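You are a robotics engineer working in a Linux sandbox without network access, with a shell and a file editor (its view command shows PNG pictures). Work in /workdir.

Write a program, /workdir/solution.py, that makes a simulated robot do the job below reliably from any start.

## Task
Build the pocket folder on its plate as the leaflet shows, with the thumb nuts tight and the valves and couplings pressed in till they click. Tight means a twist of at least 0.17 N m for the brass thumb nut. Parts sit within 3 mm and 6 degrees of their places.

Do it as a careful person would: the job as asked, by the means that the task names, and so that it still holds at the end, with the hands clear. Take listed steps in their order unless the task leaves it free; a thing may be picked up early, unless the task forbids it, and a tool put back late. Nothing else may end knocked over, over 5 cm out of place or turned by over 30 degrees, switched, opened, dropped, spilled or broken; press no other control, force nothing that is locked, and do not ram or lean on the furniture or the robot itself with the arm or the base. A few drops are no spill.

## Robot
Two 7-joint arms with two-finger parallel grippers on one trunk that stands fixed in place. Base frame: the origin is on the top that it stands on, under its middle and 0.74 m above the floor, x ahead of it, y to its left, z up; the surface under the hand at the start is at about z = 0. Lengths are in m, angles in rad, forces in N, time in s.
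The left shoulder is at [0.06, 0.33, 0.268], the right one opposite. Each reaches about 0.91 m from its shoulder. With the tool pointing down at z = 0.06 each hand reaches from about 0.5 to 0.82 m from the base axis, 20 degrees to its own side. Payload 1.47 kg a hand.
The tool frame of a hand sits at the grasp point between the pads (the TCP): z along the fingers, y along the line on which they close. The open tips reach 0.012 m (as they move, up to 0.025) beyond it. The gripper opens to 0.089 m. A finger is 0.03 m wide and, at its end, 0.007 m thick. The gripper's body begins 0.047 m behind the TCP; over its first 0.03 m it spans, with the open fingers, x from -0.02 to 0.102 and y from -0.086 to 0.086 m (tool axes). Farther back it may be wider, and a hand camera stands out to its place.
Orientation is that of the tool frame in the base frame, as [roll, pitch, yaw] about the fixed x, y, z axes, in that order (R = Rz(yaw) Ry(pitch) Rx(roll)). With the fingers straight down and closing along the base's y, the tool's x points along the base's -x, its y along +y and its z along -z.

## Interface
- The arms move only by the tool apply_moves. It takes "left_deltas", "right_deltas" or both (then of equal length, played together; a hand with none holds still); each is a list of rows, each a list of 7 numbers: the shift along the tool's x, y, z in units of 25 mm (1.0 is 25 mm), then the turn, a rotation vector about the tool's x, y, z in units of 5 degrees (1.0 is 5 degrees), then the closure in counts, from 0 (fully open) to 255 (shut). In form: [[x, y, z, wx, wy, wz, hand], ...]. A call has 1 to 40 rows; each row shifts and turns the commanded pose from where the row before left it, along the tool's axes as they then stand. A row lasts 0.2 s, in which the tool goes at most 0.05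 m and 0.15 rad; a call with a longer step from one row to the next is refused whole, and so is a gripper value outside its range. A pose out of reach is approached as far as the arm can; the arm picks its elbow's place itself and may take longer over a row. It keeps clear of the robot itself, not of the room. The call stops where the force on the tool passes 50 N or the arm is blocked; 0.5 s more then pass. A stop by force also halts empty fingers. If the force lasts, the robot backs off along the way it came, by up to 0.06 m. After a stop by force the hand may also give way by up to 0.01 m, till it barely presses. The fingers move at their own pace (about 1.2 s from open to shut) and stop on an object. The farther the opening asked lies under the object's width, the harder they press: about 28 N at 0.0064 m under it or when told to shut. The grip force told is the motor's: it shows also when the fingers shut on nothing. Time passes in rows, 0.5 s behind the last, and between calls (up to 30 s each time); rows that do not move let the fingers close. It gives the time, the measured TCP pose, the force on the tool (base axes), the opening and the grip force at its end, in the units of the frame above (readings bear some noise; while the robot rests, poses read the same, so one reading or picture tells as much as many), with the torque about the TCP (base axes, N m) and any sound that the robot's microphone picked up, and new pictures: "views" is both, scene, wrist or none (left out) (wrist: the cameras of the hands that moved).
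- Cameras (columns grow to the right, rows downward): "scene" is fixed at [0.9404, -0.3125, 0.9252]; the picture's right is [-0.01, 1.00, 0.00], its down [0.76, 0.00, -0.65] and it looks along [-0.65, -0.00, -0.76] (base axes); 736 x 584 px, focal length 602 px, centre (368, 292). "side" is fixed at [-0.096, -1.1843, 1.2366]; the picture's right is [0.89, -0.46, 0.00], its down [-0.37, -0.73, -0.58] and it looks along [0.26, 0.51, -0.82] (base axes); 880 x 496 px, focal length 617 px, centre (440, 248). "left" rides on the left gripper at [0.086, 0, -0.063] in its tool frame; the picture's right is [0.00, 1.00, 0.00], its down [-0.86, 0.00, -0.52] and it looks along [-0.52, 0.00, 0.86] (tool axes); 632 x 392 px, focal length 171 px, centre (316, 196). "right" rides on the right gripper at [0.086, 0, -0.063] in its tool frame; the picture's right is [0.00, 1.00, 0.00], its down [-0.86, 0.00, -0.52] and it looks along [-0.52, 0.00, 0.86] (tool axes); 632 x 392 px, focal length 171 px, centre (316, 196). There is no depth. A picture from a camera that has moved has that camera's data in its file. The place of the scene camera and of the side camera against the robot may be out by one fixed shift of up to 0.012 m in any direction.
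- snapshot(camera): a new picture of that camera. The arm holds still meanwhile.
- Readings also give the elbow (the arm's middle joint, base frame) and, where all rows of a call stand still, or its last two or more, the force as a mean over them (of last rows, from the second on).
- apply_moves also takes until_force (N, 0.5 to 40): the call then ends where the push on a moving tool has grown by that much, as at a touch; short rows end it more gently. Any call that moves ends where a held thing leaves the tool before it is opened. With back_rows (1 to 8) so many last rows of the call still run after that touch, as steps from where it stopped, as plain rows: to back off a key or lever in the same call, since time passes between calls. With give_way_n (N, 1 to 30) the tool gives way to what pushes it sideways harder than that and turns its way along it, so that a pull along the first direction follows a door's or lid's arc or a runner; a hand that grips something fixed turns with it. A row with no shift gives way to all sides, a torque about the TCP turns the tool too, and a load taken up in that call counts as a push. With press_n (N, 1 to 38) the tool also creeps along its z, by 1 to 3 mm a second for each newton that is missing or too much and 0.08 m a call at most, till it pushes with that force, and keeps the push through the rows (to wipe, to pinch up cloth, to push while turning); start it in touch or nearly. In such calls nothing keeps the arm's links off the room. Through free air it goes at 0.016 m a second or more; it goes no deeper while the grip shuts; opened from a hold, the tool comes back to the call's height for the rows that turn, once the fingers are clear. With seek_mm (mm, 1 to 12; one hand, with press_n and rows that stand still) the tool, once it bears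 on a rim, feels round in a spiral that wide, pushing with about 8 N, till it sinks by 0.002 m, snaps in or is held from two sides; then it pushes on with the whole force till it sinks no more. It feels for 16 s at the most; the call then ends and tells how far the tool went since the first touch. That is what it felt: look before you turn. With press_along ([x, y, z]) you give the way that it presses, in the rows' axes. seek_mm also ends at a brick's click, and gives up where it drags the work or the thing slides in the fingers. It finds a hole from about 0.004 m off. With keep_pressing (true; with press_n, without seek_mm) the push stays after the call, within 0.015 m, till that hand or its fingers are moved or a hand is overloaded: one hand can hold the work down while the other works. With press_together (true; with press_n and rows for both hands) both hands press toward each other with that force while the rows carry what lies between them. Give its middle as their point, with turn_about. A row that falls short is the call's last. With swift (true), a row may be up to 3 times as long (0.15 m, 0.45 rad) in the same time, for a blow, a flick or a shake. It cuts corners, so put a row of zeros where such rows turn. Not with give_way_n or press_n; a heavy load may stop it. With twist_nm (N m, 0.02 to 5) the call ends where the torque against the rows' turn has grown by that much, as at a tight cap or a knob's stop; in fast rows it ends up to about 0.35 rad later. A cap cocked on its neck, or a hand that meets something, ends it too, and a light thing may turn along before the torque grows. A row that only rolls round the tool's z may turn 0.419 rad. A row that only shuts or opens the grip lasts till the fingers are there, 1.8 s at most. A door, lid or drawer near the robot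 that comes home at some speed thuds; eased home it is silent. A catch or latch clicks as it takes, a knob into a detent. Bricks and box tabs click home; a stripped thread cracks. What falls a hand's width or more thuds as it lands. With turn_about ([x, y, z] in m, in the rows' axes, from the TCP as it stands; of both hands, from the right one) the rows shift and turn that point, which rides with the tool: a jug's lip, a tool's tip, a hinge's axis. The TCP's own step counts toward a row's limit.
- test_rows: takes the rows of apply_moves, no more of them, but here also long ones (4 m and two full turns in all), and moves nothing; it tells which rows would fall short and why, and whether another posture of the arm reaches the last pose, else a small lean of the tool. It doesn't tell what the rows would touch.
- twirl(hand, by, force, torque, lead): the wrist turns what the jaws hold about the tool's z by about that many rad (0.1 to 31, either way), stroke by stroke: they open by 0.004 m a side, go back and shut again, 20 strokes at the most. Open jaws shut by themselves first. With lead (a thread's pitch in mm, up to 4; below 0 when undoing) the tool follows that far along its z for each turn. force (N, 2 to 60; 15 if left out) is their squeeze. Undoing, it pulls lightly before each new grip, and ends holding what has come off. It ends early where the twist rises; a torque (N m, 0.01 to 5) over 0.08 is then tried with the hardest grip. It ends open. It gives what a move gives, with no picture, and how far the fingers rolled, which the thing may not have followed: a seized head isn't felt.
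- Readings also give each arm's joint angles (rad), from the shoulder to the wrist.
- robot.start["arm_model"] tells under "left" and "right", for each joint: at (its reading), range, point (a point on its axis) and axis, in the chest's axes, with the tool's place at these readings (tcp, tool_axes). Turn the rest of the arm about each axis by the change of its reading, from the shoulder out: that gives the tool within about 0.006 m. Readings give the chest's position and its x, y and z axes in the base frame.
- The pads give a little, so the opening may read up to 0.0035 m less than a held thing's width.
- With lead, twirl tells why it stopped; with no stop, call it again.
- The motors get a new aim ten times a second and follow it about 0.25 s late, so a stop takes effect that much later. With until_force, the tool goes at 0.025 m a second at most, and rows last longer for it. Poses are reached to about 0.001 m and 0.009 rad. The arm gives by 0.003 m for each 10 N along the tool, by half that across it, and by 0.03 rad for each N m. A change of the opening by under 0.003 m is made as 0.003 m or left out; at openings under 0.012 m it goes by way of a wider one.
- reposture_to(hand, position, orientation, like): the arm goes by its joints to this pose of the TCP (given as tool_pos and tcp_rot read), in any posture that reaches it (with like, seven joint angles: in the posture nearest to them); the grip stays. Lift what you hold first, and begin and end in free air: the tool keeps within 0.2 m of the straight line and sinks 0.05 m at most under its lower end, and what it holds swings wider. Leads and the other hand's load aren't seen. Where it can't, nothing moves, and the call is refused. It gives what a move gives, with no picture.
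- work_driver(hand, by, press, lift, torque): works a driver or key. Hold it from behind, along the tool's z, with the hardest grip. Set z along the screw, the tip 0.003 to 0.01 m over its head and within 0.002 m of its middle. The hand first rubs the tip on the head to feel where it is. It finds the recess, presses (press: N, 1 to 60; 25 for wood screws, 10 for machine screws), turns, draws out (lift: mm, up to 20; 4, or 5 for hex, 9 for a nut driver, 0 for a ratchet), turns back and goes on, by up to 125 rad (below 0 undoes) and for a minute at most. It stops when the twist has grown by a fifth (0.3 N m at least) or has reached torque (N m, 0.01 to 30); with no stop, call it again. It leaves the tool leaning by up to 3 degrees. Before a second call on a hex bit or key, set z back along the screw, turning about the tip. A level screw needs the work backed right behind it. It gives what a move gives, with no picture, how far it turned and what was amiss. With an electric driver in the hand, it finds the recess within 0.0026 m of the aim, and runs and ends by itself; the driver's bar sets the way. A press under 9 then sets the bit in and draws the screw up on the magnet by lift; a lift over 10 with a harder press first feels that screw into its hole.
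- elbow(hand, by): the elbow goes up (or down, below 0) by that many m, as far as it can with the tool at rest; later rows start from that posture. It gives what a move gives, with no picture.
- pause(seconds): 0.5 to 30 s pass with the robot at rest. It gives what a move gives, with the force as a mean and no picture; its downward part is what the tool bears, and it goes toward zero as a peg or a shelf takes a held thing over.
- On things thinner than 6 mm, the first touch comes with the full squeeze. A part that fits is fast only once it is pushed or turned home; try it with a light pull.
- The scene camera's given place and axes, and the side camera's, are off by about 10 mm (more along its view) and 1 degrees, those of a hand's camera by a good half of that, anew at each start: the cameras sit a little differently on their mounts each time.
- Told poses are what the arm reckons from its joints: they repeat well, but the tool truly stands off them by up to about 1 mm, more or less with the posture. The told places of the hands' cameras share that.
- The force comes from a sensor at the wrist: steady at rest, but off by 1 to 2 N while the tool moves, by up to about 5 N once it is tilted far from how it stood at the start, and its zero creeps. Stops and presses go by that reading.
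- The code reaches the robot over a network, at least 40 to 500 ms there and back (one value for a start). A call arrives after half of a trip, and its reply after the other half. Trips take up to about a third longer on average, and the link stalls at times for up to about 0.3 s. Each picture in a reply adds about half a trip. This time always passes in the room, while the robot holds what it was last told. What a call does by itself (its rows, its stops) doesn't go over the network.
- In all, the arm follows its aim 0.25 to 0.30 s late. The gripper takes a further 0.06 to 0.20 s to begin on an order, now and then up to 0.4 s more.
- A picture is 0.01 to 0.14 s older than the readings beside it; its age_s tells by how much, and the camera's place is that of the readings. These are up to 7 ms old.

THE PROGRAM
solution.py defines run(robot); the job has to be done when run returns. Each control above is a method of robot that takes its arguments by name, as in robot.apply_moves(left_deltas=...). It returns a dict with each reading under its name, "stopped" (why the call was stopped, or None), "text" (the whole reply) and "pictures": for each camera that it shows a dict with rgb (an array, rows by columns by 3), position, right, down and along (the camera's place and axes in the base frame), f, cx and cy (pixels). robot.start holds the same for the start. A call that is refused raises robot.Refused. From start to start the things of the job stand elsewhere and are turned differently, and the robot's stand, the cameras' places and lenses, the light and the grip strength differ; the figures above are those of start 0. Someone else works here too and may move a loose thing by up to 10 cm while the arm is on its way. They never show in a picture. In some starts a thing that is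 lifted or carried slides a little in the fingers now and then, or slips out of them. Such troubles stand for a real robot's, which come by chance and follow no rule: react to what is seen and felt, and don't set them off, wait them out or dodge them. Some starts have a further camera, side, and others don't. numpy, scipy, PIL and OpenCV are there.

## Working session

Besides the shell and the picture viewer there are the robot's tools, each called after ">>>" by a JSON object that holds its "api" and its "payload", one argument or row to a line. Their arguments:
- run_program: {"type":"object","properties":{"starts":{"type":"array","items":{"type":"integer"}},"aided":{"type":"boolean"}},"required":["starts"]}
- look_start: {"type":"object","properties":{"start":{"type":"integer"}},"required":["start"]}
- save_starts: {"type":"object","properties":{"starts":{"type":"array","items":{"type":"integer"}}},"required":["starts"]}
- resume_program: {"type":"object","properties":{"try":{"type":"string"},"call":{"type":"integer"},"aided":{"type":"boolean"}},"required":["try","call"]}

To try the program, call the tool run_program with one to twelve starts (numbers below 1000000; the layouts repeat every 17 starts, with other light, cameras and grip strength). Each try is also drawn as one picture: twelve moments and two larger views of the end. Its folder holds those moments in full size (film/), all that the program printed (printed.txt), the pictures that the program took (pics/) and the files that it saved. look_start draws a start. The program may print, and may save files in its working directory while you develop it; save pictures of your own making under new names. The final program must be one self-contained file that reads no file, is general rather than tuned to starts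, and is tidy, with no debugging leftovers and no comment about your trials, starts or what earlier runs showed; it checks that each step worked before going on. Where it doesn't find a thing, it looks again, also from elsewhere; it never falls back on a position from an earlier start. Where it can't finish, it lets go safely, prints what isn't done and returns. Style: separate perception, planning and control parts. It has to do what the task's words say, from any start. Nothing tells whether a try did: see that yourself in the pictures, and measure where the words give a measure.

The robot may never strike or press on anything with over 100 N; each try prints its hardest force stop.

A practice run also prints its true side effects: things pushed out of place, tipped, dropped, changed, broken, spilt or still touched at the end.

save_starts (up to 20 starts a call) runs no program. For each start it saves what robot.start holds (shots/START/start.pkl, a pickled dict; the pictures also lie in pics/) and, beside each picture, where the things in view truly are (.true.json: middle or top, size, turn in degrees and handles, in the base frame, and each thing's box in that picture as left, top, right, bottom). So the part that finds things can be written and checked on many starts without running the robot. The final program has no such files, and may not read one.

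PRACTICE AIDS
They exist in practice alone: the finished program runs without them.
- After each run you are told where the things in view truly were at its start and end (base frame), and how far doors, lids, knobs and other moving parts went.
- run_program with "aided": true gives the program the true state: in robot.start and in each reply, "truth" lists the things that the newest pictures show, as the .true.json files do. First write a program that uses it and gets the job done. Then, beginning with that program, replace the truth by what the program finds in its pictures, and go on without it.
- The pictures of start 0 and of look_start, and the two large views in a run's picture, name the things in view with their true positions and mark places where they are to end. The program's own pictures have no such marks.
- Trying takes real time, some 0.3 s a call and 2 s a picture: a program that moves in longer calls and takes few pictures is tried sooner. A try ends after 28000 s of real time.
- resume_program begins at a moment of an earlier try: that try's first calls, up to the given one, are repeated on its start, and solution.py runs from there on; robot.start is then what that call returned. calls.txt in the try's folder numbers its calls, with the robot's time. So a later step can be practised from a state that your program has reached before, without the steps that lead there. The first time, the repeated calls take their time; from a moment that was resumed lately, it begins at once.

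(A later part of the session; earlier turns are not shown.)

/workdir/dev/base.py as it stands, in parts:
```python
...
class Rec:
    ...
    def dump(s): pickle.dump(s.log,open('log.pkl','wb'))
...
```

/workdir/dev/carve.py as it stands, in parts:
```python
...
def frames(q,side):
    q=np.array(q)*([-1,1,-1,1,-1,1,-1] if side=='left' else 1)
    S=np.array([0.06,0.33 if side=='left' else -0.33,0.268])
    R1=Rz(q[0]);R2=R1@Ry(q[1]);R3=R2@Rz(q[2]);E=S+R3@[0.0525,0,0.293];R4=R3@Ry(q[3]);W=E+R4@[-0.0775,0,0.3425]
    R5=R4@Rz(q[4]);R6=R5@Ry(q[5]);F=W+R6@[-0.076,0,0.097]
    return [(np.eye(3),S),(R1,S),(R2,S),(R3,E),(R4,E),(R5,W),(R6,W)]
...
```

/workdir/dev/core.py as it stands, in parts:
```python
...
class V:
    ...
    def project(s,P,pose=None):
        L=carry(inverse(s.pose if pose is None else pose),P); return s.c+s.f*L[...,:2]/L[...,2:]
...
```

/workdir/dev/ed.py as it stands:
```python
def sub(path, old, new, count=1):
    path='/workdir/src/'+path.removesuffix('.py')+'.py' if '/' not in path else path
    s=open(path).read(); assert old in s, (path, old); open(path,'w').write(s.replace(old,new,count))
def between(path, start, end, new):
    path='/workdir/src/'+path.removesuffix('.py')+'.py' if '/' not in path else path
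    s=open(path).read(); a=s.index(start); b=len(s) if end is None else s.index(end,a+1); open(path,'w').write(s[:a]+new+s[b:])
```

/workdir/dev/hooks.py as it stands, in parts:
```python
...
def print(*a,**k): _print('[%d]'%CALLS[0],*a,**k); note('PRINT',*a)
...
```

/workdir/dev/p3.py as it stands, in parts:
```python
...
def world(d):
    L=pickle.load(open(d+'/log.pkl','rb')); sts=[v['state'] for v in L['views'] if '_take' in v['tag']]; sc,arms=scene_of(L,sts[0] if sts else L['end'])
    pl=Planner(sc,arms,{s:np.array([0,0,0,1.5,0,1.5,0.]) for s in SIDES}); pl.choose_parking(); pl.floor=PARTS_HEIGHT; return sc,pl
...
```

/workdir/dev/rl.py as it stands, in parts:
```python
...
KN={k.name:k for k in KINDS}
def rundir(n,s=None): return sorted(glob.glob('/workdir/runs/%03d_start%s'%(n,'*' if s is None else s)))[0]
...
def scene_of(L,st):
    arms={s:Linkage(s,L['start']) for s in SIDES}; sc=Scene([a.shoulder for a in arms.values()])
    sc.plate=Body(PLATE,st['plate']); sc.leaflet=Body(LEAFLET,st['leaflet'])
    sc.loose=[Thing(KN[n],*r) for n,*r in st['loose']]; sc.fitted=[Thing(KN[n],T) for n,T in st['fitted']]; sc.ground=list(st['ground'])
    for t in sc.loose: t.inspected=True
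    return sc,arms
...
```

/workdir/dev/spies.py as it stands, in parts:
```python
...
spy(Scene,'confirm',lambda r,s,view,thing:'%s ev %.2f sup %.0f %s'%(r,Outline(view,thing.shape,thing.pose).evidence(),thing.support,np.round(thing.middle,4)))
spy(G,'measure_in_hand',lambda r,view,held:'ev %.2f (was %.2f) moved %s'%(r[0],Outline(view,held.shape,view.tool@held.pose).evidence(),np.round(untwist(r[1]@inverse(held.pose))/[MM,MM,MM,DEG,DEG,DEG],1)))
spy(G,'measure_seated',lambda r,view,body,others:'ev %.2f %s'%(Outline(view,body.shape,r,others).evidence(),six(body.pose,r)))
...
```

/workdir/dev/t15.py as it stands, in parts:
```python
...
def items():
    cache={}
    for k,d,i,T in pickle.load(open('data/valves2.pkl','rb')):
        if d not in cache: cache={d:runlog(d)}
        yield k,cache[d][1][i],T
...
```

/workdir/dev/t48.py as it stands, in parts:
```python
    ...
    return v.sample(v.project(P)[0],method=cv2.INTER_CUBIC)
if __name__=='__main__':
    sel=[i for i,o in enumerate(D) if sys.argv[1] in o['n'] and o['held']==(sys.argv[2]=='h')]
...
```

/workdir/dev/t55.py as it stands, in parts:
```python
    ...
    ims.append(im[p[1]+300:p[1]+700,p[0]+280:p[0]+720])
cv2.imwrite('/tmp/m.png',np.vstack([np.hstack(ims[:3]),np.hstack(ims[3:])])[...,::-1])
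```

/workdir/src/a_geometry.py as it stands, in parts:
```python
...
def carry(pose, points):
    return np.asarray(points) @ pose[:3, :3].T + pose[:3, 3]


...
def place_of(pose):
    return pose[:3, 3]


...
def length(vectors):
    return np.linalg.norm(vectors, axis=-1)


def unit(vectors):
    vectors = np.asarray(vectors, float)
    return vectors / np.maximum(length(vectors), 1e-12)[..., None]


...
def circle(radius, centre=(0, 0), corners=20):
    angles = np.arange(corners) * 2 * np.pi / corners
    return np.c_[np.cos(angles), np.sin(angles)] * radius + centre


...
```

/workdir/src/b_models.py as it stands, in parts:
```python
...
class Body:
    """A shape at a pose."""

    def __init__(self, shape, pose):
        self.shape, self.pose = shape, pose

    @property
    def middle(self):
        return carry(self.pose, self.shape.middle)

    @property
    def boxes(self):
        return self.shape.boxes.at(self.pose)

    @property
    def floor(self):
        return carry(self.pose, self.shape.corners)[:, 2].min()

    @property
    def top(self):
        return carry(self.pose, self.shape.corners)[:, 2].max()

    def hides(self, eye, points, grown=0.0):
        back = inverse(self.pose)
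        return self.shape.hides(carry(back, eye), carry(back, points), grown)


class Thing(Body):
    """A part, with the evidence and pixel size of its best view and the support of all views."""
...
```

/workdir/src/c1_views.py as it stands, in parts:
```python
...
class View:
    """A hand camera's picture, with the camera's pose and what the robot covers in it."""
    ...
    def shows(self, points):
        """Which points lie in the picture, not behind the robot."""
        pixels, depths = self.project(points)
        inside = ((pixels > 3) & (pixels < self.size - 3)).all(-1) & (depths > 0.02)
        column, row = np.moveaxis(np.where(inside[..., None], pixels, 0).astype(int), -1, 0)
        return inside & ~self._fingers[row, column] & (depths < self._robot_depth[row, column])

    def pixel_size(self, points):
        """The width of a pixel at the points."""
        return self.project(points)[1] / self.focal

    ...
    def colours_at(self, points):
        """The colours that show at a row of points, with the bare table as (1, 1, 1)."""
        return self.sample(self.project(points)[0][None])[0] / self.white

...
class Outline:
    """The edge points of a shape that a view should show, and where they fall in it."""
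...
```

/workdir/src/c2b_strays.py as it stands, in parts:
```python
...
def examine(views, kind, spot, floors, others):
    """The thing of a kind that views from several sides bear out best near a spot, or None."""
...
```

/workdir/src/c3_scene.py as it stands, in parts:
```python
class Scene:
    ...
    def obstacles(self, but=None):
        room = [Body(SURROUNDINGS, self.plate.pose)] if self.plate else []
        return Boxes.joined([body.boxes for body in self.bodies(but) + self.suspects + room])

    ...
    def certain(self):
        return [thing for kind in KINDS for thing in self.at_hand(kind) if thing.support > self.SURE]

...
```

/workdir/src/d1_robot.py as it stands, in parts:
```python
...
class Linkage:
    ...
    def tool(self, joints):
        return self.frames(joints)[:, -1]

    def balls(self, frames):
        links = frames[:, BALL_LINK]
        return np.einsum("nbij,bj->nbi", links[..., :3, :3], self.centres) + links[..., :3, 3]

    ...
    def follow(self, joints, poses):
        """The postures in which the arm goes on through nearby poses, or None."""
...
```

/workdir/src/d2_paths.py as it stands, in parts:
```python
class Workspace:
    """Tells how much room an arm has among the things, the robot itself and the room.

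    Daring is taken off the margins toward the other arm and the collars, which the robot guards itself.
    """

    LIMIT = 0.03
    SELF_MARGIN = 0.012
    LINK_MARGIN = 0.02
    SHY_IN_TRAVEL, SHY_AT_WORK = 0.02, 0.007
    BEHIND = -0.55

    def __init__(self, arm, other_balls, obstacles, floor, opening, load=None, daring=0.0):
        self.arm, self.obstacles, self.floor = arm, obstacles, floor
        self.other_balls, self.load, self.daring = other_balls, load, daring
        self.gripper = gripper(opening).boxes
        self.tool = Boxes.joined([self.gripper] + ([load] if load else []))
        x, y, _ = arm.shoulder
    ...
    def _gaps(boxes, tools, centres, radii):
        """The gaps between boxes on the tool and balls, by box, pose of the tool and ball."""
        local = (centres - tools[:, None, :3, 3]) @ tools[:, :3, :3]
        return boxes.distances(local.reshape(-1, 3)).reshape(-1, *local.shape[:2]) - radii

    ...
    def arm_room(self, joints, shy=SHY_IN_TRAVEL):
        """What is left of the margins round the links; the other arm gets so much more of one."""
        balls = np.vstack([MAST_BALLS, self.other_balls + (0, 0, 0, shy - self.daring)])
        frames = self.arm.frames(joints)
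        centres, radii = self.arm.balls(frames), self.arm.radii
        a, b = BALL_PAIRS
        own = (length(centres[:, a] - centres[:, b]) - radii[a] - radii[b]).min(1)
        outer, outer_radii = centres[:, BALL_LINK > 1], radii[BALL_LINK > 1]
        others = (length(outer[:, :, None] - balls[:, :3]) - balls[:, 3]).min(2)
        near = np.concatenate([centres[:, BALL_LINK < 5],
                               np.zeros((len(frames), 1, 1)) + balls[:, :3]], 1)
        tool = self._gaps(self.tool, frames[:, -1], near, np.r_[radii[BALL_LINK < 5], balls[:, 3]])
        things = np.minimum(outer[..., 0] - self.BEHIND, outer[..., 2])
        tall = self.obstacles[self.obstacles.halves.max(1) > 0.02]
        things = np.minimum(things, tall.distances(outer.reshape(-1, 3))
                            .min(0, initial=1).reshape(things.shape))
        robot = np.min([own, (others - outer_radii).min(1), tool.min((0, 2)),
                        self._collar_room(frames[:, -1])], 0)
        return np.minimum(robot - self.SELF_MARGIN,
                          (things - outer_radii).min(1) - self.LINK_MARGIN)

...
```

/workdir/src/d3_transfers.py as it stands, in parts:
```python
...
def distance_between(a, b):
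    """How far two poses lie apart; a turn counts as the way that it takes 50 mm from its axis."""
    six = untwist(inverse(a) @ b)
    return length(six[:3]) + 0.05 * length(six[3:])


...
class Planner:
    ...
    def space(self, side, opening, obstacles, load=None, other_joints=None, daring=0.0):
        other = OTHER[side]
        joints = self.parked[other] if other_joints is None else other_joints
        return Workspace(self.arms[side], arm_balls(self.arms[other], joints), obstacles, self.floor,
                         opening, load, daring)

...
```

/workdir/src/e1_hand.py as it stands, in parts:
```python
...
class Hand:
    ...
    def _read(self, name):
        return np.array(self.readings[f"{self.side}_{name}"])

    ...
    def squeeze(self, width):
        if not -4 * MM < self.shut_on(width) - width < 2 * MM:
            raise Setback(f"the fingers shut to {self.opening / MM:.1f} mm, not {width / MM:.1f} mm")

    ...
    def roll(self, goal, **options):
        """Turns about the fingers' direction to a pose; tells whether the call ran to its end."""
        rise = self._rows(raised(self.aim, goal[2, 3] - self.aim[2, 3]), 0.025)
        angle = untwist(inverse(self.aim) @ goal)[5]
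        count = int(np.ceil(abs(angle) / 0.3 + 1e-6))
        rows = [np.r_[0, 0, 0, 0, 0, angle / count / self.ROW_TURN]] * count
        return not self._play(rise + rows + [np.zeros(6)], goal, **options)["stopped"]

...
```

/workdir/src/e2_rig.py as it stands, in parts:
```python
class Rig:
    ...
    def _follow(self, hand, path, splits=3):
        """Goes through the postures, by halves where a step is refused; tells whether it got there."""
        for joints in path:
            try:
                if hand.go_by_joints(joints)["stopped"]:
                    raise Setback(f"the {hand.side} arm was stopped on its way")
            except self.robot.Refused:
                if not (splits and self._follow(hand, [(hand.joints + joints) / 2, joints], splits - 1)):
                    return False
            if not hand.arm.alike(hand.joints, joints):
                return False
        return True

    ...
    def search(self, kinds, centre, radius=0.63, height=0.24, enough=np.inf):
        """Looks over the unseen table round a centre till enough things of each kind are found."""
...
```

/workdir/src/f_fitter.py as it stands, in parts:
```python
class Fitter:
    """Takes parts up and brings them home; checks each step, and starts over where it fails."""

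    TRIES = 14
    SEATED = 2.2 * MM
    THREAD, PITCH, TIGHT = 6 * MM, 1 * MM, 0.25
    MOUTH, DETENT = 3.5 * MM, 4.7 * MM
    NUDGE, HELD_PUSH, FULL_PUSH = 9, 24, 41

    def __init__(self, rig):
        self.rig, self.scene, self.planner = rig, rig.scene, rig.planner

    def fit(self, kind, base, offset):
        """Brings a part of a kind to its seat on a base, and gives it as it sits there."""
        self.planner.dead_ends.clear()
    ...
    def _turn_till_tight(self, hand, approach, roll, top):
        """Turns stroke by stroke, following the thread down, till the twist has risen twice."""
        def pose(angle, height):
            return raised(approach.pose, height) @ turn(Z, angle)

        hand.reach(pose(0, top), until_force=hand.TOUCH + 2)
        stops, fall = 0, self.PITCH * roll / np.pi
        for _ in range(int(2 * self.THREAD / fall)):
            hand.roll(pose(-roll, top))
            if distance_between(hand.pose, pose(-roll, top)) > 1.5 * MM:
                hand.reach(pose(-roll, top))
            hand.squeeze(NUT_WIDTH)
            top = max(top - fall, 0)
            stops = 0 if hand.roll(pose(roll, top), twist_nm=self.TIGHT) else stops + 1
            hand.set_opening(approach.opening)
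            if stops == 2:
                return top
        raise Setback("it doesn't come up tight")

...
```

```bash
cd /workdir && pkill -f p5.py; sed -n 1,40p src/d1_robot.py; grep -n "def alike" -A5 src/d1_robot.py; grep -h "would meet" runs/03[4-9]*/log.txt runs/04*/log.txt | grep -v "row 1 (row 1" | sed -E 's/F \[.*w /w /; s/out of reach, approached as far as the arm can//' | cut -c1-200; grep -E "^(293|310|327|344) " runs/040_start109/log.txt | sed -E 's/F \[.*w /w /'; grep -l "would meet\|COLLAR" dev/*.py
```

```text
# =============================================================================
# Planning
# =============================================================================

JOINT_LOW = np.array([-3.054, -2.025, -3.054, -0.052, -3.054, -0.85, -3.054])
JOINT_HIGH = np.array([3.054, 2.059, 3.054, 3.07, 3.054, 3.107, 3.054])
UPPER_ARM = np.array([0.0525, 0, 0.293])
FOREARM = np.array([-0.0775, 0, 0.3425])
WRIST_TO_TCP = np.array([-0.076, 0, 0.247])
FLANGE = turn(Z, np.pi)

# Balls (x, y, z, radius in mm) that cover the right arm's links, from the foot to the wrist.
LINK_BALLS = [
    [(0, 0, z, 47) for z in (-250, -220, -190, -160, -130)],
    [(0, 0, -110, 47), (0, -20, -60, 47), (0, -20, 0, 47)],
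    [(0, 30, 0, 47), (0, 62, 0, 48), (0, 65, 35, 45), (0, 70, 90, 45), (0, 45, 120, 45), (0, 0, 120, 47),
     (0, 0, 170, 45)],
    [(-52, 0, -80, 44), (-40, 10, -40, 44), (0, 25, 0, 44)],
    [(0, -20, 0, 43), (0, -65, 0, 40), (-40, -65, 40, 40), (-77, -60, 80, 40), (-77, 0, 90, 42),
     (-77, 0, 150, 40)],
    [(0, 0, -170, 40), (0, -20, -120, 37), (0, -55, -70, 30), (0, -62, 0, 36)],
    [(0, 20, 0, 40), (-40, 0, 0, 42), (-76, 0, 0, 44), (-76, 0, 35, 48), (-76, 0, 70, 48)],
]
BALL_LINK = np.concatenate([[link] * len(balls) for link, balls in enumerate(LINK_BALLS)])
BALL_PAIRS = np.nonzero(BALL_LINK[:, None] >= BALL_LINK + 3 + (BALL_LINK[:, None] < 5))
MAST_BALLS = MM * np.array(
    [(0, 0, z, 25) for z in range(20, 130, 20)]
    + [(-8 - 152 * s, 0, 120 + 630 * s, 24) for s in np.linspace(0, 1, 24)] + [(-120, 0, 820, 80)])
# The robot keeps its grippers out of a collar round each foot that is wider than the foot.
COLLAR_BALLS = MM * np.array(
    [(x, y, z, 8) for x, y in circle(51, (15, 0), 14) for z in (47, 77)] + [(0, 0, z, 53) for z in (108, 138)])


def turns(axis, angles):
    """A stack of poses, each turned about the y or z axis."""
    a, b = (0, 1) if axis is Z else (2, 0)
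    poses = np.zeros(np.shape(angles) + (4, 4)) + np.eye(4)
    poses[..., a, a] = poses[..., b, b] = np.cos(angles)
74:    def alike(self, a, b):
75-        """Whether two postures put the elbow and all beyond it in about the same place."""
76-        balls = self.balls(self.frames([a, b]))[:, BALL_LINK > 3]
77-        return length(balls[0] - balls[1]).max() < 0.05 and np.abs(a - b)[3:].max() < 0.4
78-
79-    def solve(self, pose, rolls=np.linspace(-2.85, 2.85, 58), spare=0.1):
306 591s r apply feel_round<_find_pins<_install [227.4 261.6  49.7] w the measured one
652 1310s l apply reach<_take<fit [168.5 291.5  61.8] w 2: the arm would meet the robot's body; short by 0.006 m and 0.0 rad)
670 1350s l apply reach<_take<fit [168.5 292.5  62.7] w 2: the arm would meet the robot's body; short by 0.008 m and 0.0 rad)
683 1379s l apply reach<_take<fit [168.  292.3  61.5] w 2: the arm would meet the robot's body; short by 0.006 m and 0.0 rad)
696 1407s l apply reach<_take<fit [168.5 291.6  61.8] w 2: the arm would meet the robot's body; short by 0.006 m and 0.0 rad)
708 1435s l apply reach<_take<fit [169.1 292.5  62.8] w 2: the arm would meet the robot's body; short by 0.008 m and 0.0 rad)
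720 1462s l apply reach<_take<fit [168.2 292.3  61.3] w 2: the arm would meet the robot's body; short by 0.006 m and 0.0 rad)
732 1490s l apply reach<_take<fit [168.3 292.2  61.2] w 2: the arm would meet the robot's body; short by 0.006 m and 0.0 rad)
747 1525s l apply reach<_take<fit [168.4 291.8  60.4] w 2: the arm would meet the robot's body; short by 0.005 m and 0.0 rad)
759 1552s l apply reach<_take<fit [169.1 292.3  63.1] w 2: the arm would meet the robot's body; short by 0.008 m and 0.0 rad)
771 1580s l apply reach<_take<fit [168.5 291.7  61.3] w 2: the arm would meet the robot's body; short by 0.006 m and 0.0 rad)
783 1607s l apply reach<_take<fit [168.7 292.2  61.6] w 2: the arm would meet the robot's body; short by 0.006 m and 0.0 rad)
795 1635s l apply reach<_take<fit [168.8 292.1  61.7] w 2: the arm would meet the robot's body; short by 0.006 m and 0.0 rad)
278 517s l apply reach<_take<fit [  91.  -198.5   47.5] w 2: the arm would meet the robot's body; short by 0.013 m and 0.0 rad)
299 558s l apply reach<_take<fit [  92.7 -199.    47.4] w 2: the arm would meet the robot's body; short by 0.013 m and 0.0 rad)
303 562s l apply lift<clear_hands<fit [  93.  -199.   102.1] w 2: the arm would meet the other arm; short by 0.006 m and 0.0 rad)
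320 599s l apply reach<_take<fit [  87.7 -197.6   41.7] w 3: the arm would meet the robot's body; short by 0.009 m and 0.0 rad)
338 636s l apply reach<arrive<_go_to [ 115.1 -194.   100.8] w 2: the arm would meet the other arm; short by 0.013 m and 0.0 rad)
358 673s l apply reach<_take<fit [  91.6 -198.8   48.1] w 2: the arm would meet the robot's body; short by 0.014 m and 0.0 rad)
379 718s l apply reach<_take<fit [  86.8 -197.5   41.4] w 3: the arm would meet the robot's body; short by 0.007 m and 0.0 rad)
400 759s l apply reach<_take<fit [  92.6 -198.7   49.1] w 2: the arm would meet the robot's body; short by 0.014 m and 0.0 rad)
404 763s l apply lift<clear_hands<fit [  92.6 -199.2  101.7] w 2: the arm would meet the other arm; short by 0.007 m and 0.0 rad)
421 801s l apply reach<_take<fit [  81.1 -195.    45.7] w 2: the arm would meet the robot's body; short by 0.011 m and 0.0 rad)
425 805s l apply lift<clear_hands<fit [  81.  -196.4   99.6] w 2: the arm would meet the other arm; short by 0.009 m and 0.0 rad)
442 845s l apply reach<_take<fit [  86.9 -197.4   41.4] w 3: the arm would meet the robot's body; short by 0.009 m and 0.0 rad)
460 885s l apply reach<arrive<_go_to [ 116.1 -194.2  101.1] w 2: the arm would meet the other arm; short by 0.014 m and 0.0 rad)
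480 925s l apply reach<_take<fit [ 103.9 -200.6   48.8] w 2: the arm would meet the robot's body; short by 0.014 m and 0.0 rad)
501 962s l apply reach<_take<fit [  83.1 -195.8   45.7] w 2: the arm would meet the robot's body; short by 0.011 m and 0.0 rad)
505 967s l apply lift<clear_hands<fit [  81.7 -196.3  102.3] w 2: the arm would meet the other arm; short by 0.007 m and 0.0 rad)
522 1005s l apply reach<_take<fit [ 104.3 -201.6   48.7] w 2: the arm would meet the robot's body; short by 0.014 m and 0.0 rad)
543 1047s l apply reach<_take<fit [  87.3 -197.1   39.6] w 3: the arm would meet the robot's body; short by 0.006 m and 0.0 rad)
294 548s l apply reach<arrive<_go_to [ 179.3 -208.6   84.8] w 3: the arm would meet the other arm; short by 0.005 m and 0.0 rad)
311 580s l apply reach<arrive<_go_to [ 171.  -204.    88.2] w 3: the arm would meet the other arm; short by 0.01 m and 0.0 rad)
328 611s l apply reach<arrive<_go_to [ 180.2 -208.7   84.3] w 3: the arm would meet the other arm; short by 0.005 m and 0.0 rad)
345 646s l apply reach<arrive<_go_to [ 178.9 -209.4   83.9] w 3: the arm would meet the other arm; short by 0.004 m and 0.0 rad)
293 546s l repos travel<arrive<_go_to [ 199.  -189.9  121.4] w 0.0425 q [0.986, 0.367, 0.354, 1.909, -0.161, 0.895, 1.246]
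310 578s l repos travel<arrive<_go_to [ 187.5 -186.3  120.8] w 0.0425 q [1.183, 0.33, 0.155, 1.943, -0.061, 0.874, -1.943]
327 610s l repos travel<arrive<_go_to [ 198.5 -189.7  120.9] w 0.0425 q [0.867, 0.386, 0.489, 1.911, -0.23, 0.901, 1.304]
344 644s l repos travel<arrive<_go_to [ 197.1 -189.   120.9] w 0.0425 q [1.038, 0.356, 0.298, 1.92, -0.131, 0.885, -1.906]
dev/t45.py
```

```bash
cd /workdir && cat > dev/t57.py <<'EOF'
__name__='x'
exec(open('/workdir/dev/p3.py').read())
sc,pl=world(rundir(40,109)); arm=pl.arms['left']; print(np.round(pl.parked['right'],2))
for q,p in (([0.986, 0.367, 0.354, 1.909, -0.161, 0.895, 1.246],[179.3,-209.7,83.9]),([1.183, 0.33, 0.155, 1.943, -0.061, 0.874, -1.943],[171,-204,88.2]),([0.867, 0.386, 0.489, 1.911, -0.23, 0.901, 1.304],[180.2,-208.7,84.3])):
    q=np.array(q)*arm.signs; T=arm.tool(q)[0]; T[:3,3]=np.array(p)*MM; J=arm.follow(q,[T]); sp=pl.space('left',0.0425,sc.obstacles())
    fr=arm.frames(J); c=arm.balls(fr)[0]; ob=sp.other_balls; D=length(c[:,None]-ob[:,:3])-arm.radii[:,None]-ob[:,3]; i,j=np.unravel_index(D.argmin(),D.shape)
    G=sp._gaps(sp.tool,fr[:,-1],ob[None,:,:3],ob[:,3])[:,0]; a,b=np.unravel_index(G.argmin(),G.shape)
    print('room',sp.arm_room(J,sp.SHY_AT_WORK)/MM,'balls',round(D.min()/MM),BALL_LINK[i],np.round(c[i]/MM),j,np.round(ob[j]/MM),'tool',round(G.min()/MM),a,np.round(ob[b]/MM),np.round(T[:3,0],2))
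    print(np.round(D.min(0)[:16]/MM))
EOF
OMP_NUM_THREADS=1 python dev/t57.py; sed -n 1,200p runs/040_start109/log.txt >/dev/null; grep -E "^28[6-9] " runs/040_start109/log.txt | cut -c1-200
```

```text
[-1.76 -0.35  0.15  1.95  0.05  1.54 -0.05]
room [5.4371] balls 24 6 [ 179. -210.  331.] 11 [ 134. -312.  353.   45.] tool 40 7 [ 121. -341.  268.   48.] [ 0.98 -0.17 -0.  ]
[201. 177. 154. 133. 114. 103.  94.  86.  59.  48.  38.  24.  32.  55.  69.  92.]
room [7.7645] balls 27 6 [ 172. -204.  335.] 11 [ 134. -312.  353.   45.] tool 43 7 [ 126. -330.  301.   45.] [-0.99  0.17  0.  ]
[204. 180. 157. 135. 116. 105.  93.  85.  60.  50.  41.  27.  31.  51.  64.  86.]
room [6.4914] balls 25 6 [ 180. -209.  331.] 11 [ 134. -312.  353.   45.] tool 41 7 [ 121. -341.  268.   48.] [ 0.99 -0.16  0.  ]
[202. 178. 155. 134. 115. 104.  95.  88.  61.  49.  39.  25.  33.  55.  70.  92.]
286 532s r apply _back_away<travel<park [253.3 225.2 109.1] F [0.1, -0.5, -0.1] T [0.08, 0.04, 0.0] w 0.0371
287 534s r repos travel<park<use [537.3 -53.2 195.7] F [0.2, -0.2, -0.1] T [0.03, 0.07, 0.0] w 0.0371 q [0.41, 0.3, 0.129, 1.756, -0.04, 1.087, -1.754]
288 536s r repos travel<park<use [ 554.  -419.4  270.2] F [0.0, -0.2, -0.2] T [0.03, 0.04, 0.01] w 0.0371 q [-0.274, 0.08, 0.096, 1.824, 0.0, 1.232, -1.192]
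289 538s r repos travel<park<use [  59.6 -698.2  379.5] F [0.3, -0.5, 0.0] T [0.06, 0.07, 0.01] w 0.0371 q [-1.772, -0.36, 0.155, 1.96, 0.056, 1.539, -0.056]
```

```bash
cd /workdir && cat > /tmp/e.py <<'EOF'
exec(open('/workdir/dev/ed.py').read())
sub('d2_paths','SHY_IN_TRAVEL, SHY_AT_WORK = 0.02, 0.007','SHY_IN_TRAVEL, SHY_AT_WORK = 0.02, 0.016')
sub('d2_paths','(0, 0, 0, shy - self.daring)','(0, 0, 0, shy - 1.5 * self.daring)')
sub('e2_rig','''            except self.robot.Refused:
                if not (splits and self._follow(hand, [(hand.joints + joints) / 2, joints], splits - 1)):
                    return False
''','''            except self.robot.Refused:
                near = distance_between(hand.pose, hand.arm.tool(joints)[0]) < 8 * MM
                halves = [(hand.joints + joints) / 2, joints]
                if not (near or splits and self._follow(hand, halves, splits - 1)):
                    return False
''')
sub('e1_hand','''    @property
    def load(self):''','''    @property
    def torque(self):
        return self._read("torque")

    @property
    def load(self):''')
sub('f_fitter','    THREAD, PITCH, TIGHT = 6 * MM, 1 * MM, 0.25\n','    THREAD, PITCH = 6 * MM, 1 * MM\n    TIGHT, FULL_TWIST = 0.19, 0.25\n')
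sub('f_fitter','''            hand.squeeze(NUT_WIDTH)
            top = max(top - fall, 0)
            stops = 0 if hand.roll(pose(roll, top), twist_nm=self.TIGHT) else stops + 1
''','''            idle = hand.torque[2]
            hand.squeeze(NUT_WIDTH)
            top = max(top - fall, 0)
            ran_on = hand.roll(pose(roll, top), twist_nm=self.FULL_TWIST)
            stops = 0 if ran_on and hand.torque[2] - idle < self.TIGHT else stops + 1
''')
sub('f_fitter','''till the twist has risen twice."""''','''till the twist has risen twice.

        A weak grip slips round the tight nut before the full twist ends the stroke.
        """''')
EOF
python /tmp/e.py; ls -la data | head -30; grep -l "examine(" dev/*.py
cat > dev/t58.py <<'EOF'
# collects the examinations of all runs
exec(open('/workdir/dev/rl.py').read())
import re
out=[]
for d in sorted(glob.glob('/workdir/runs/0*')):
    if not os.path.exists(d+'/log.pkl') or not os.path.exists(d+'/log.txt') or int(d.split('/')[-1][:3])<24: continue
    lines=open(d+'/log.txt').read().split('\n'); ex=[]; call=0; kind=None; first=None
    for l in lines:
        w=l.split()
        if w and w[0].isdigit():
            call=int(w[0])
            if 'snap' in l and '_examine' in l and first is None: first=call
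        if l.startswith('PRINT') or '# _plan' in l:
            for n in KN:
                if (' '+n) in l: kind=n
        m=re.search(r'_examine guess \[(.*?)\] ev ([\d.]+) -> ev ([\d.]+) \[(.*?)\] down \[(.*?)\] floor (\S+)',l)
        if m and first: ex.append((first,call,kind,np.array(m[1].split(),float),float(m[2]),float(m[3])))
        if '# _examine' in l: first=None
    ex=[e for e in ex if e[5]>0.3]
    if not ex: continue
    try: L=pickle.load(open(d+'/log.pkl','rb'))
    except Exception: continue
    for a,b,kind,spot,e0,e1 in ex:
        R=[r for r in L['views'] if a<=r['call']<=b]
        if R and all(r['picture']['rgb'].ndim<3 for r in R): out.append(dict(run=d[-12:].lstrip('/'),call=b,kind=kind,spot=spot,e0=e0,e1=e1,views=[(r['picture'],r['tool'],r['opening'],r['balls'],L['end']['corr'][r['side']]) for r in R],state=R[-1]['state'],start={k:v for k,v in L['start'].items() if k!='pictures'}))
pickle.dump(out,open('/workdir/data/exams.pkl','wb')); print(len(out),[(n,sum(o['kind']==n for o in out)) for n in KN])
EOF
OMP_NUM_THREADS=1 python dev/t58.py; ls -la data/exams.pkl
```

```text
total 336016
drwxr-xr-x  2 agent agent     4096 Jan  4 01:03 .
drwxr-xr-x 10 agent agent     4096 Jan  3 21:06 ..
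-rw-r--r--  1 agent agent 17330684 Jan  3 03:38 17.pkl
-rw-r--r--  1 agent agent 17330692 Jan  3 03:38 18.pkl
-rw-r--r--  1 agent agent 17330689 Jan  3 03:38 19.pkl
-rw-r--r--  1 agent agent 17330697 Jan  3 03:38 20.pkl
-rw-r--r--  1 agent agent 17330682 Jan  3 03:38 21.pkl
-rw-r--r--  1 agent agent 17330693 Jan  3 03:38 22.pkl
-rw-r--r--  1 agent agent 17330695 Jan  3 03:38 23.pkl
-rw-r--r--  1 agent agent 17330689 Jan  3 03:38 24.pkl
-rw-r--r--  1 agent agent 17330699 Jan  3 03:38 25.pkl
-rw-r--r--  1 agent agent 17330693 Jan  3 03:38 26.pkl
-rw-r--r--  1 agent agent 17330702 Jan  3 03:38 27.pkl
-rw-r--r--  1 agent agent 17330685 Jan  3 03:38 28.pkl
-rw-r--r--  1 agent agent 17330680 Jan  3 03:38 29.pkl
-rw-r--r--  1 agent agent 17330683 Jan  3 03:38 30.pkl
-rw-r--r--  1 agent agent 17330694 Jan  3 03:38 31.pkl
-rw-r--r--  1 agent agent 17330695 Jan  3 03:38 32.pkl
-rw-r--r--  1 agent agent 17330695 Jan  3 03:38 33.pkl
-rw-r--r--  1 agent agent   768427 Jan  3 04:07 all.pkl
-rw-r--r--  1 agent agent    11285 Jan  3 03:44 cal.pkl
-rw-r--r--  1 agent agent    29628 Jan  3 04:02 det17.pkl
-rw-r--r--  1 agent agent    31530 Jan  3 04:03 det18.pkl
-rw-r--r--  1 agent agent    36186 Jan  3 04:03 det19.pkl
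-rw-r--r--  1 agent agent    37344 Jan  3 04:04 det20.pkl
-rw-r--r--  1 agent agent    39669 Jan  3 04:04 det21.pkl
-rw-r--r--  1 agent agent    33126 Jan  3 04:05 det22.pkl
-rw-r--r--  1 agent agent    42774 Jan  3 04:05 det23.pkl
-rw-r--r--  1 agent agent    39225 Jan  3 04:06 det24.pkl
dev/t27.py
dev/t53.py
68 [('rack', 0), ('template', 1), ('long bar', 3), ('short bar', 3), ('cylinder', 8), ('thumb nut', 30), ('manifold', 1), ('valve', 6), ('red coupling', 3), ('green coupling', 13)]
-rw-r--r-- 1 agent agent 72167393 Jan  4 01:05 data/exams.pkl
```

```bash
cd /workdir && cat > dev/t59.py <<'EOF'
exec(open('/workdir/dev/rl.py').read())
E=pickle.load(open('/workdir/data/exams.pkl','rb'))
def load(o):
    V=[View({**p,'rgb':cv2.imdecode(p['rgb'],1)},*a) for p,*a in o['views']]
    sc,_=scene_of(o,o['state']); k=KN[o['kind']]
    return V,sc,k,sc.fixtures+[t for t in sc.certain() if length(t.middle-o['spot'])>0.025]
def tile(v,k,T,size=150):
    c=carry(T,k.shape.middle); p=v.project(c)[0]; s=size/(3.2*k.shape.radius/v.pixel_size(c)); M=np.array([[s,0,size/2-s*(p[0]-0.5)],[0,s,size/2-s*(p[1]-0.5)]])
    im=cv2.warpAffine(v.colours,M,(size,size),flags=cv2.INTER_CUBIC).clip(0,255).astype(np.uint8)
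    for q in Outline(v,k.shape,T).pixels: cv2.circle(im,tuple(map(int,np.round(M@np.r_[q-0.5,1]))),1,(255,0,0),-1)
    return im
def sheet(ims,n=9):
    while len(ims)%n: ims.append(ims[0]*0)
    cv2.imwrite('/tmp/m.png',np.vstack([np.hstack(ims[j:j+n]) for j in range(0,len(ims),n)])[...,::-1])
if __name__=='__main__':
    ims=[]
    for i,o in enumerate(E):
        if not eval(sys.argv[1]): continue
        V,sc,k,others=load(o); t=examine(V,k,o['spot'],sc.floors,others)
        print(i,o['run'][-12:],o['call'],k.name,'was %.2f'%o['e1'],t and 'ev %.2f %s floor %.1f'%(t.evidence,np.round(t.down,2),t.floor/MM))
        if t:
            T=[tile(v,k,t.pose) for v in V]; T+=[T[0]*0]*(3-len(T)); cv2.putText(T[0],'%d %.2f'%(i,t.evidence),(2,12),0,0.45,(0,0,255),1); ims+=T
    sheet(ims)
EOF
OMP_NUM_THREADS=1 python dev/t59.py "o['kind']=='thumb nut' and o['e1']<0.62"; grep -n "chance=" src/b_models.py
```

```text
7 037_start100 598 thumb nut was 0.51 ev 0.51 [1. 0. 0.] floor -0.1
8 037_start100 628 thumb nut was 0.49 ev 0.50 [ 0.27  0.   -0.96] floor 0.9
9 037_start100 637 thumb nut was 0.50 ev 0.49 [ 0.51 -0.   -0.86] floor -0.7
10 037_start100 646 thumb nut was 0.51 ev 0.51 [1. 0. 0.] floor -0.2
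11 037_start100 679 thumb nut was 0.54 ev 0.51 [ 0. -0. -1.] floor -0.1
12 037_start100 782 thumb nut was 0.48 ev 0.48 [ 0.42  0.   -0.91] floor 0.2
13 037_start100 808 thumb nut was 0.54 ev 0.54 [ 1. -0.  0.] floor -0.2
14 037_start100 817 thumb nut was 0.52 ev 0.52 [ 1. -0.  0.] floor -0.3
15 037_start100 910 thumb nut was 0.53 ev 0.64 [0.62 0.   0.79] floor 20.1
16 037_start100 943 thumb nut was 0.39 ev 0.40 [ 1.   -0.   -0.07] floor 15.7
55 040_start107 524 thumb nut was 0.48 ev 0.48 [ 0.9  -0.    0.43] floor -0.4
56 040_start107 549 thumb nut was 0.54 ev 0.55 [ 0.18 -0.   -0.98] floor 1.7
57 040_start107 573 thumb nut was 0.53 ev 0.53 [1. 0. 0.] floor -0.4
58 040_start107 611 thumb nut was 0.37 ev 0.37 [ 0.99 -0.    0.16] floor 13.0
59 040_start107 656 thumb nut was 0.45 ev 0.46 [ 0.17 -0.   -0.99] floor 2.3
60 040_start107 767 thumb nut was 0.48 ev 0.48 [1. 0. 0.] floor -0.2
61 040_start107 811 thumb nut was 0.45 ev 0.48 [0.26 0.   0.97] floor 23.4
62 040_start107 826 thumb nut was 0.42 ev 0.46 [ 1. -0.  0.] floor -0.2
64 040_start107 1501 thumb nut was 0.58 ev 0.58 [ 1. -0.  0.] floor -0.2
223:                 ends=(), is_round=False, chance=0.5):
291:                         chance=0.3)
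```

View /tmp/m.png

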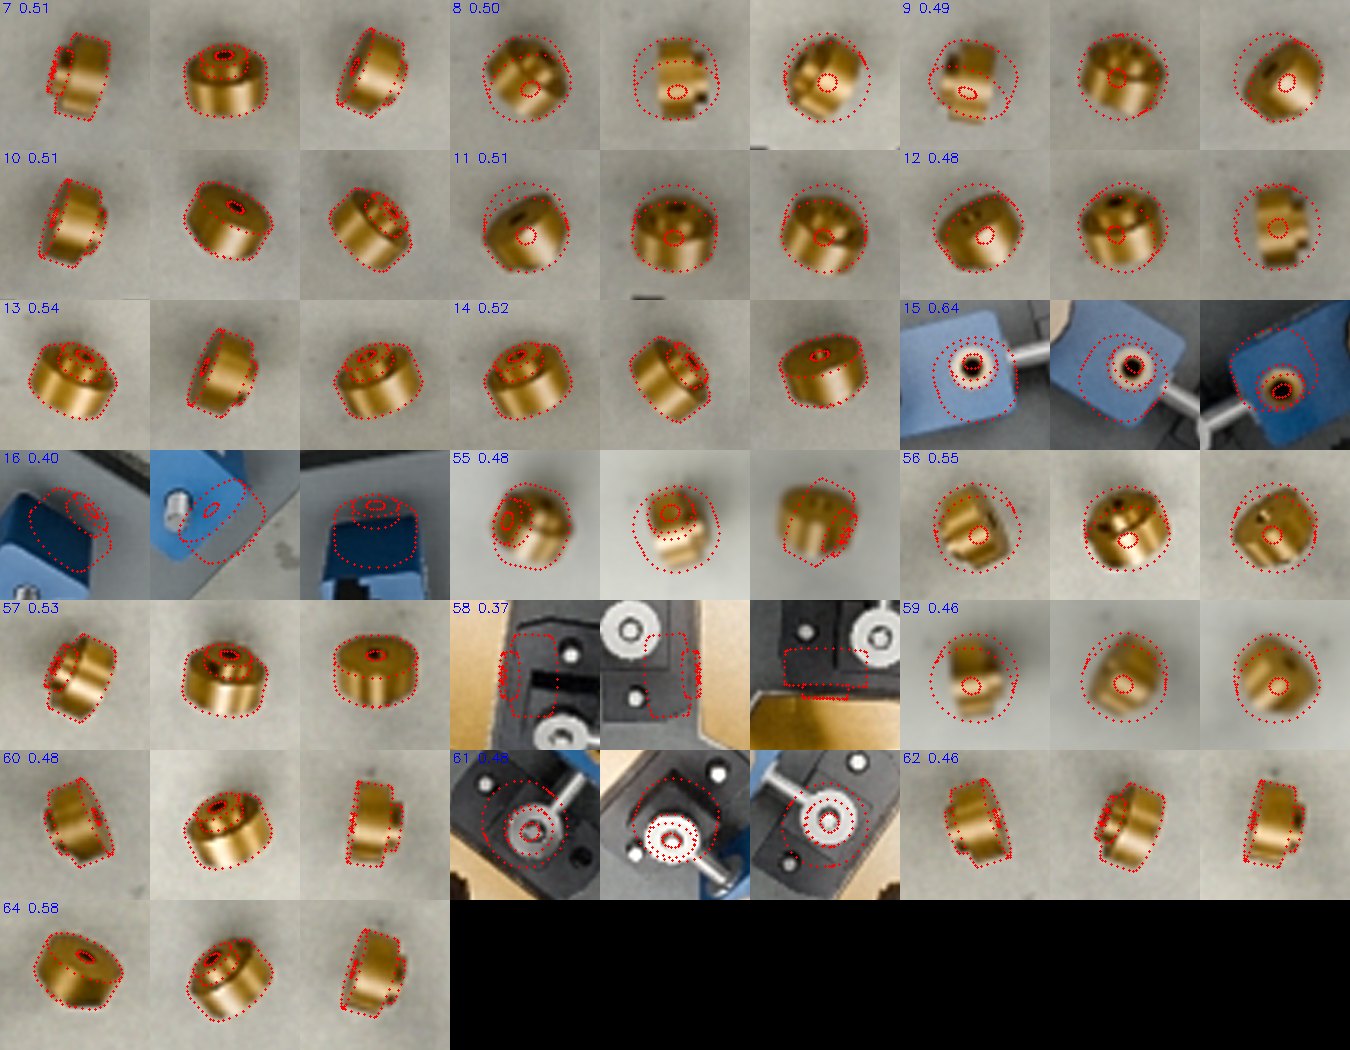

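```bash
cd /workdir && cat > /tmp/e.py <<'EOF'
exec(open('/workdir/dev/ed.py').read())
between('c2b_strays','def borne_out','def is_sunk','''def coloured_share(views, kind, pose, others):
    """How much of the rim of a thing's main body shows in the thing's tone."""
    corners = kind.shape.hulls[kind.shape.boxes.halves.prod(1).argmax()]
    rim = carry(pose, corners + 2 * MM * unit(corners.mean(0) - corners))
    strength, _, least = TONES[kind.tones[0]]
    coloured = []
    for view in views:
        hidden = np.any([~view.shows(rim)] + [other.hides(view.eye, rim) for other in others], 0)
        coloured.extend(strength(*view.colours_at(rim)[~hidden].T) > least)
    return np.mean(coloured or 0)


def borne_out(views, kind, pose, others):
    """A thing at a pose, with the evidence and the support that the views give it together."""
    outlines = [Outline(view, kind.shape, pose, others) for view in views]
    weights = np.array([outline.weights.sum() + 1e-6 for outline in outlines])
    evidence = np.average([outline.evidence() for outline in outlines], weights=weights)
    if kind in (CYLINDER, NUT, *COUPLINGS):
        evidence += 0.4 * (coloured_share(views, kind, pose, others) - 0.7)
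    return Thing(kind, pose, evidence, min(view.pixel_size(place_of(pose)) for view in views),
                 weights.sum() * (evidence - 0.7 * kind.chance))


''')
EOF
python /tmp/e.py; OMP_NUM_THREADS=1 python dev/t59.py "o['kind']=='thumb nut' and o['e1']<0.62" | cut -d' ' -f1,6- | paste - - | cut -c1-150;  cp /tmp/m.png /tmp/m1.png; OMP_NUM_THREADS=1 python dev/t59.py "'coup' in o['kind'] or 'cyl' in o['kind']" | cut -d' ' -f1,4- | paste - - | cut -c1-170
```

```text
7 was 0.51 ev 0.63 [1. 0. 0.] floor -0.1	8 was 0.49 ev 0.56 [ 1.  0. -0.] floor -0.2
9 was 0.50 ev 0.51 [ 0.51 -0.   -0.86] floor -0.7	10 was 0.51 ev 0.63 [1. 0. 0.] floor -0.2
11 was 0.54 ev 0.58 [ 0. -0. -1.] floor -0.1	12 was 0.48 ev 0.52 [ 0.47  0.   -0.88] floor 0.9
13 was 0.54 ev 0.66 [ 1. -0.  0.] floor -0.2	14 was 0.52 ev 0.63 [ 1. -0.  0.] floor -0.3
15 was 0.53 ev 0.36 [0.62 0.   0.79] floor 20.1	16 was 0.39 ev 0.08 [ 0.39  0.   -0.92] floor 17.0
55 was 0.48 ev 0.54 [ 0.31  0.   -0.95] floor 1.3	56 was 0.54 ev 0.60 [ 1. -0.  0.] floor -0.1
57 was 0.53 ev 0.64 [1. 0. 0.] floor -0.4	58 was 0.37 ev 0.31 [ 1.   -0.    0.03] floor 26.1
59 was 0.45 ev 0.56 [ 1. -0.  0.] floor -0.1	60 was 0.48 ev 0.59 [1. 0. 0.] floor -0.2
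61 was 0.45 ev 0.22 [ 0. -0.  1.] floor 14.0	62 was 0.42 ev 0.57 [ 1. -0.  0.] floor -0.2
64 was 0.58 ev 0.70 [ 1. -0.  0.] floor -0.2	
18 red coupling was 0.60 ev 0.68 [ 1. -0.  0.] floor 0.1	21 cylinder was 0.82 ev 0.90 [-0.01 -0.   -1.  ] floor -0.4
30 green coupling was 0.57 ev 0.66 [ 1. -0.  0.] floor 0.3	31 red coupling was 0.50 ev 0.59 [ 1. -0. -0.] floor -0.0
32 green coupling was 0.47 ev 0.59 [1. 0. 0.] floor -0.1	33 green coupling was 0.46 ev 0.52 [ 1. -0.  0.] floor 0.1
34 green coupling was 0.40 ev 0.13 [ 0.6  0.  -0.8] floor -2.7	35 green coupling was 0.33 ev 0.11 [ 0.21  0.   -0.98] floor -3.7
36 green coupling was 0.64 ev 0.32 [ 0.97 -0.    0.25] floor 0.0	37 green coupling was 0.32 ev 0.03 [ 0.49  0.   -0.87] floor 5.4
38 green coupling was 0.60 ev 0.31 [0.98 0.   0.19] floor 1.0	39 green coupling was 0.37 ev 0.33 [0.98 0.   0.2 ] floor 0.3
40 green coupling was 0.31 ev 0.03 [0.76 0.   0.64] floor -3.3	41 green coupling was 0.31 ev 0.47 [ 1. -0.  0.] floor 36.4
43 green coupling was 0.51 ev 0.59 [ 1.  0. -0.] floor -0.3	44 cylinder was 0.77 ev 0.49 [-0.  0.  1.] floor -0.1
45 cylinder was 0.65 ev 0.77 [-0. -0. -1.] floor -0.2	46 cylinder was 0.66 ev 0.78 [-0. -0. -1.] floor -0.2
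47 cylinder was 0.66 ev 0.78 [-0. -0. -1.] floor -0.2	48 green coupling was 0.58 ev 0.65 [ 1. -0.  0.] floor 0.1
49 cylinder was 0.66 ev 0.71 [-0.  1.  0.] floor -0.3	50 cylinder was 0.68 ev 0.71 [-1.  0. -0.] floor -0.2
51 cylinder was 0.84 ev 0.81 [-0.   -0.01 -1.  ] floor -0.3	67 red coupling was 0.54 ev 0.62 [1. 0. 0.] floor -0.1
```

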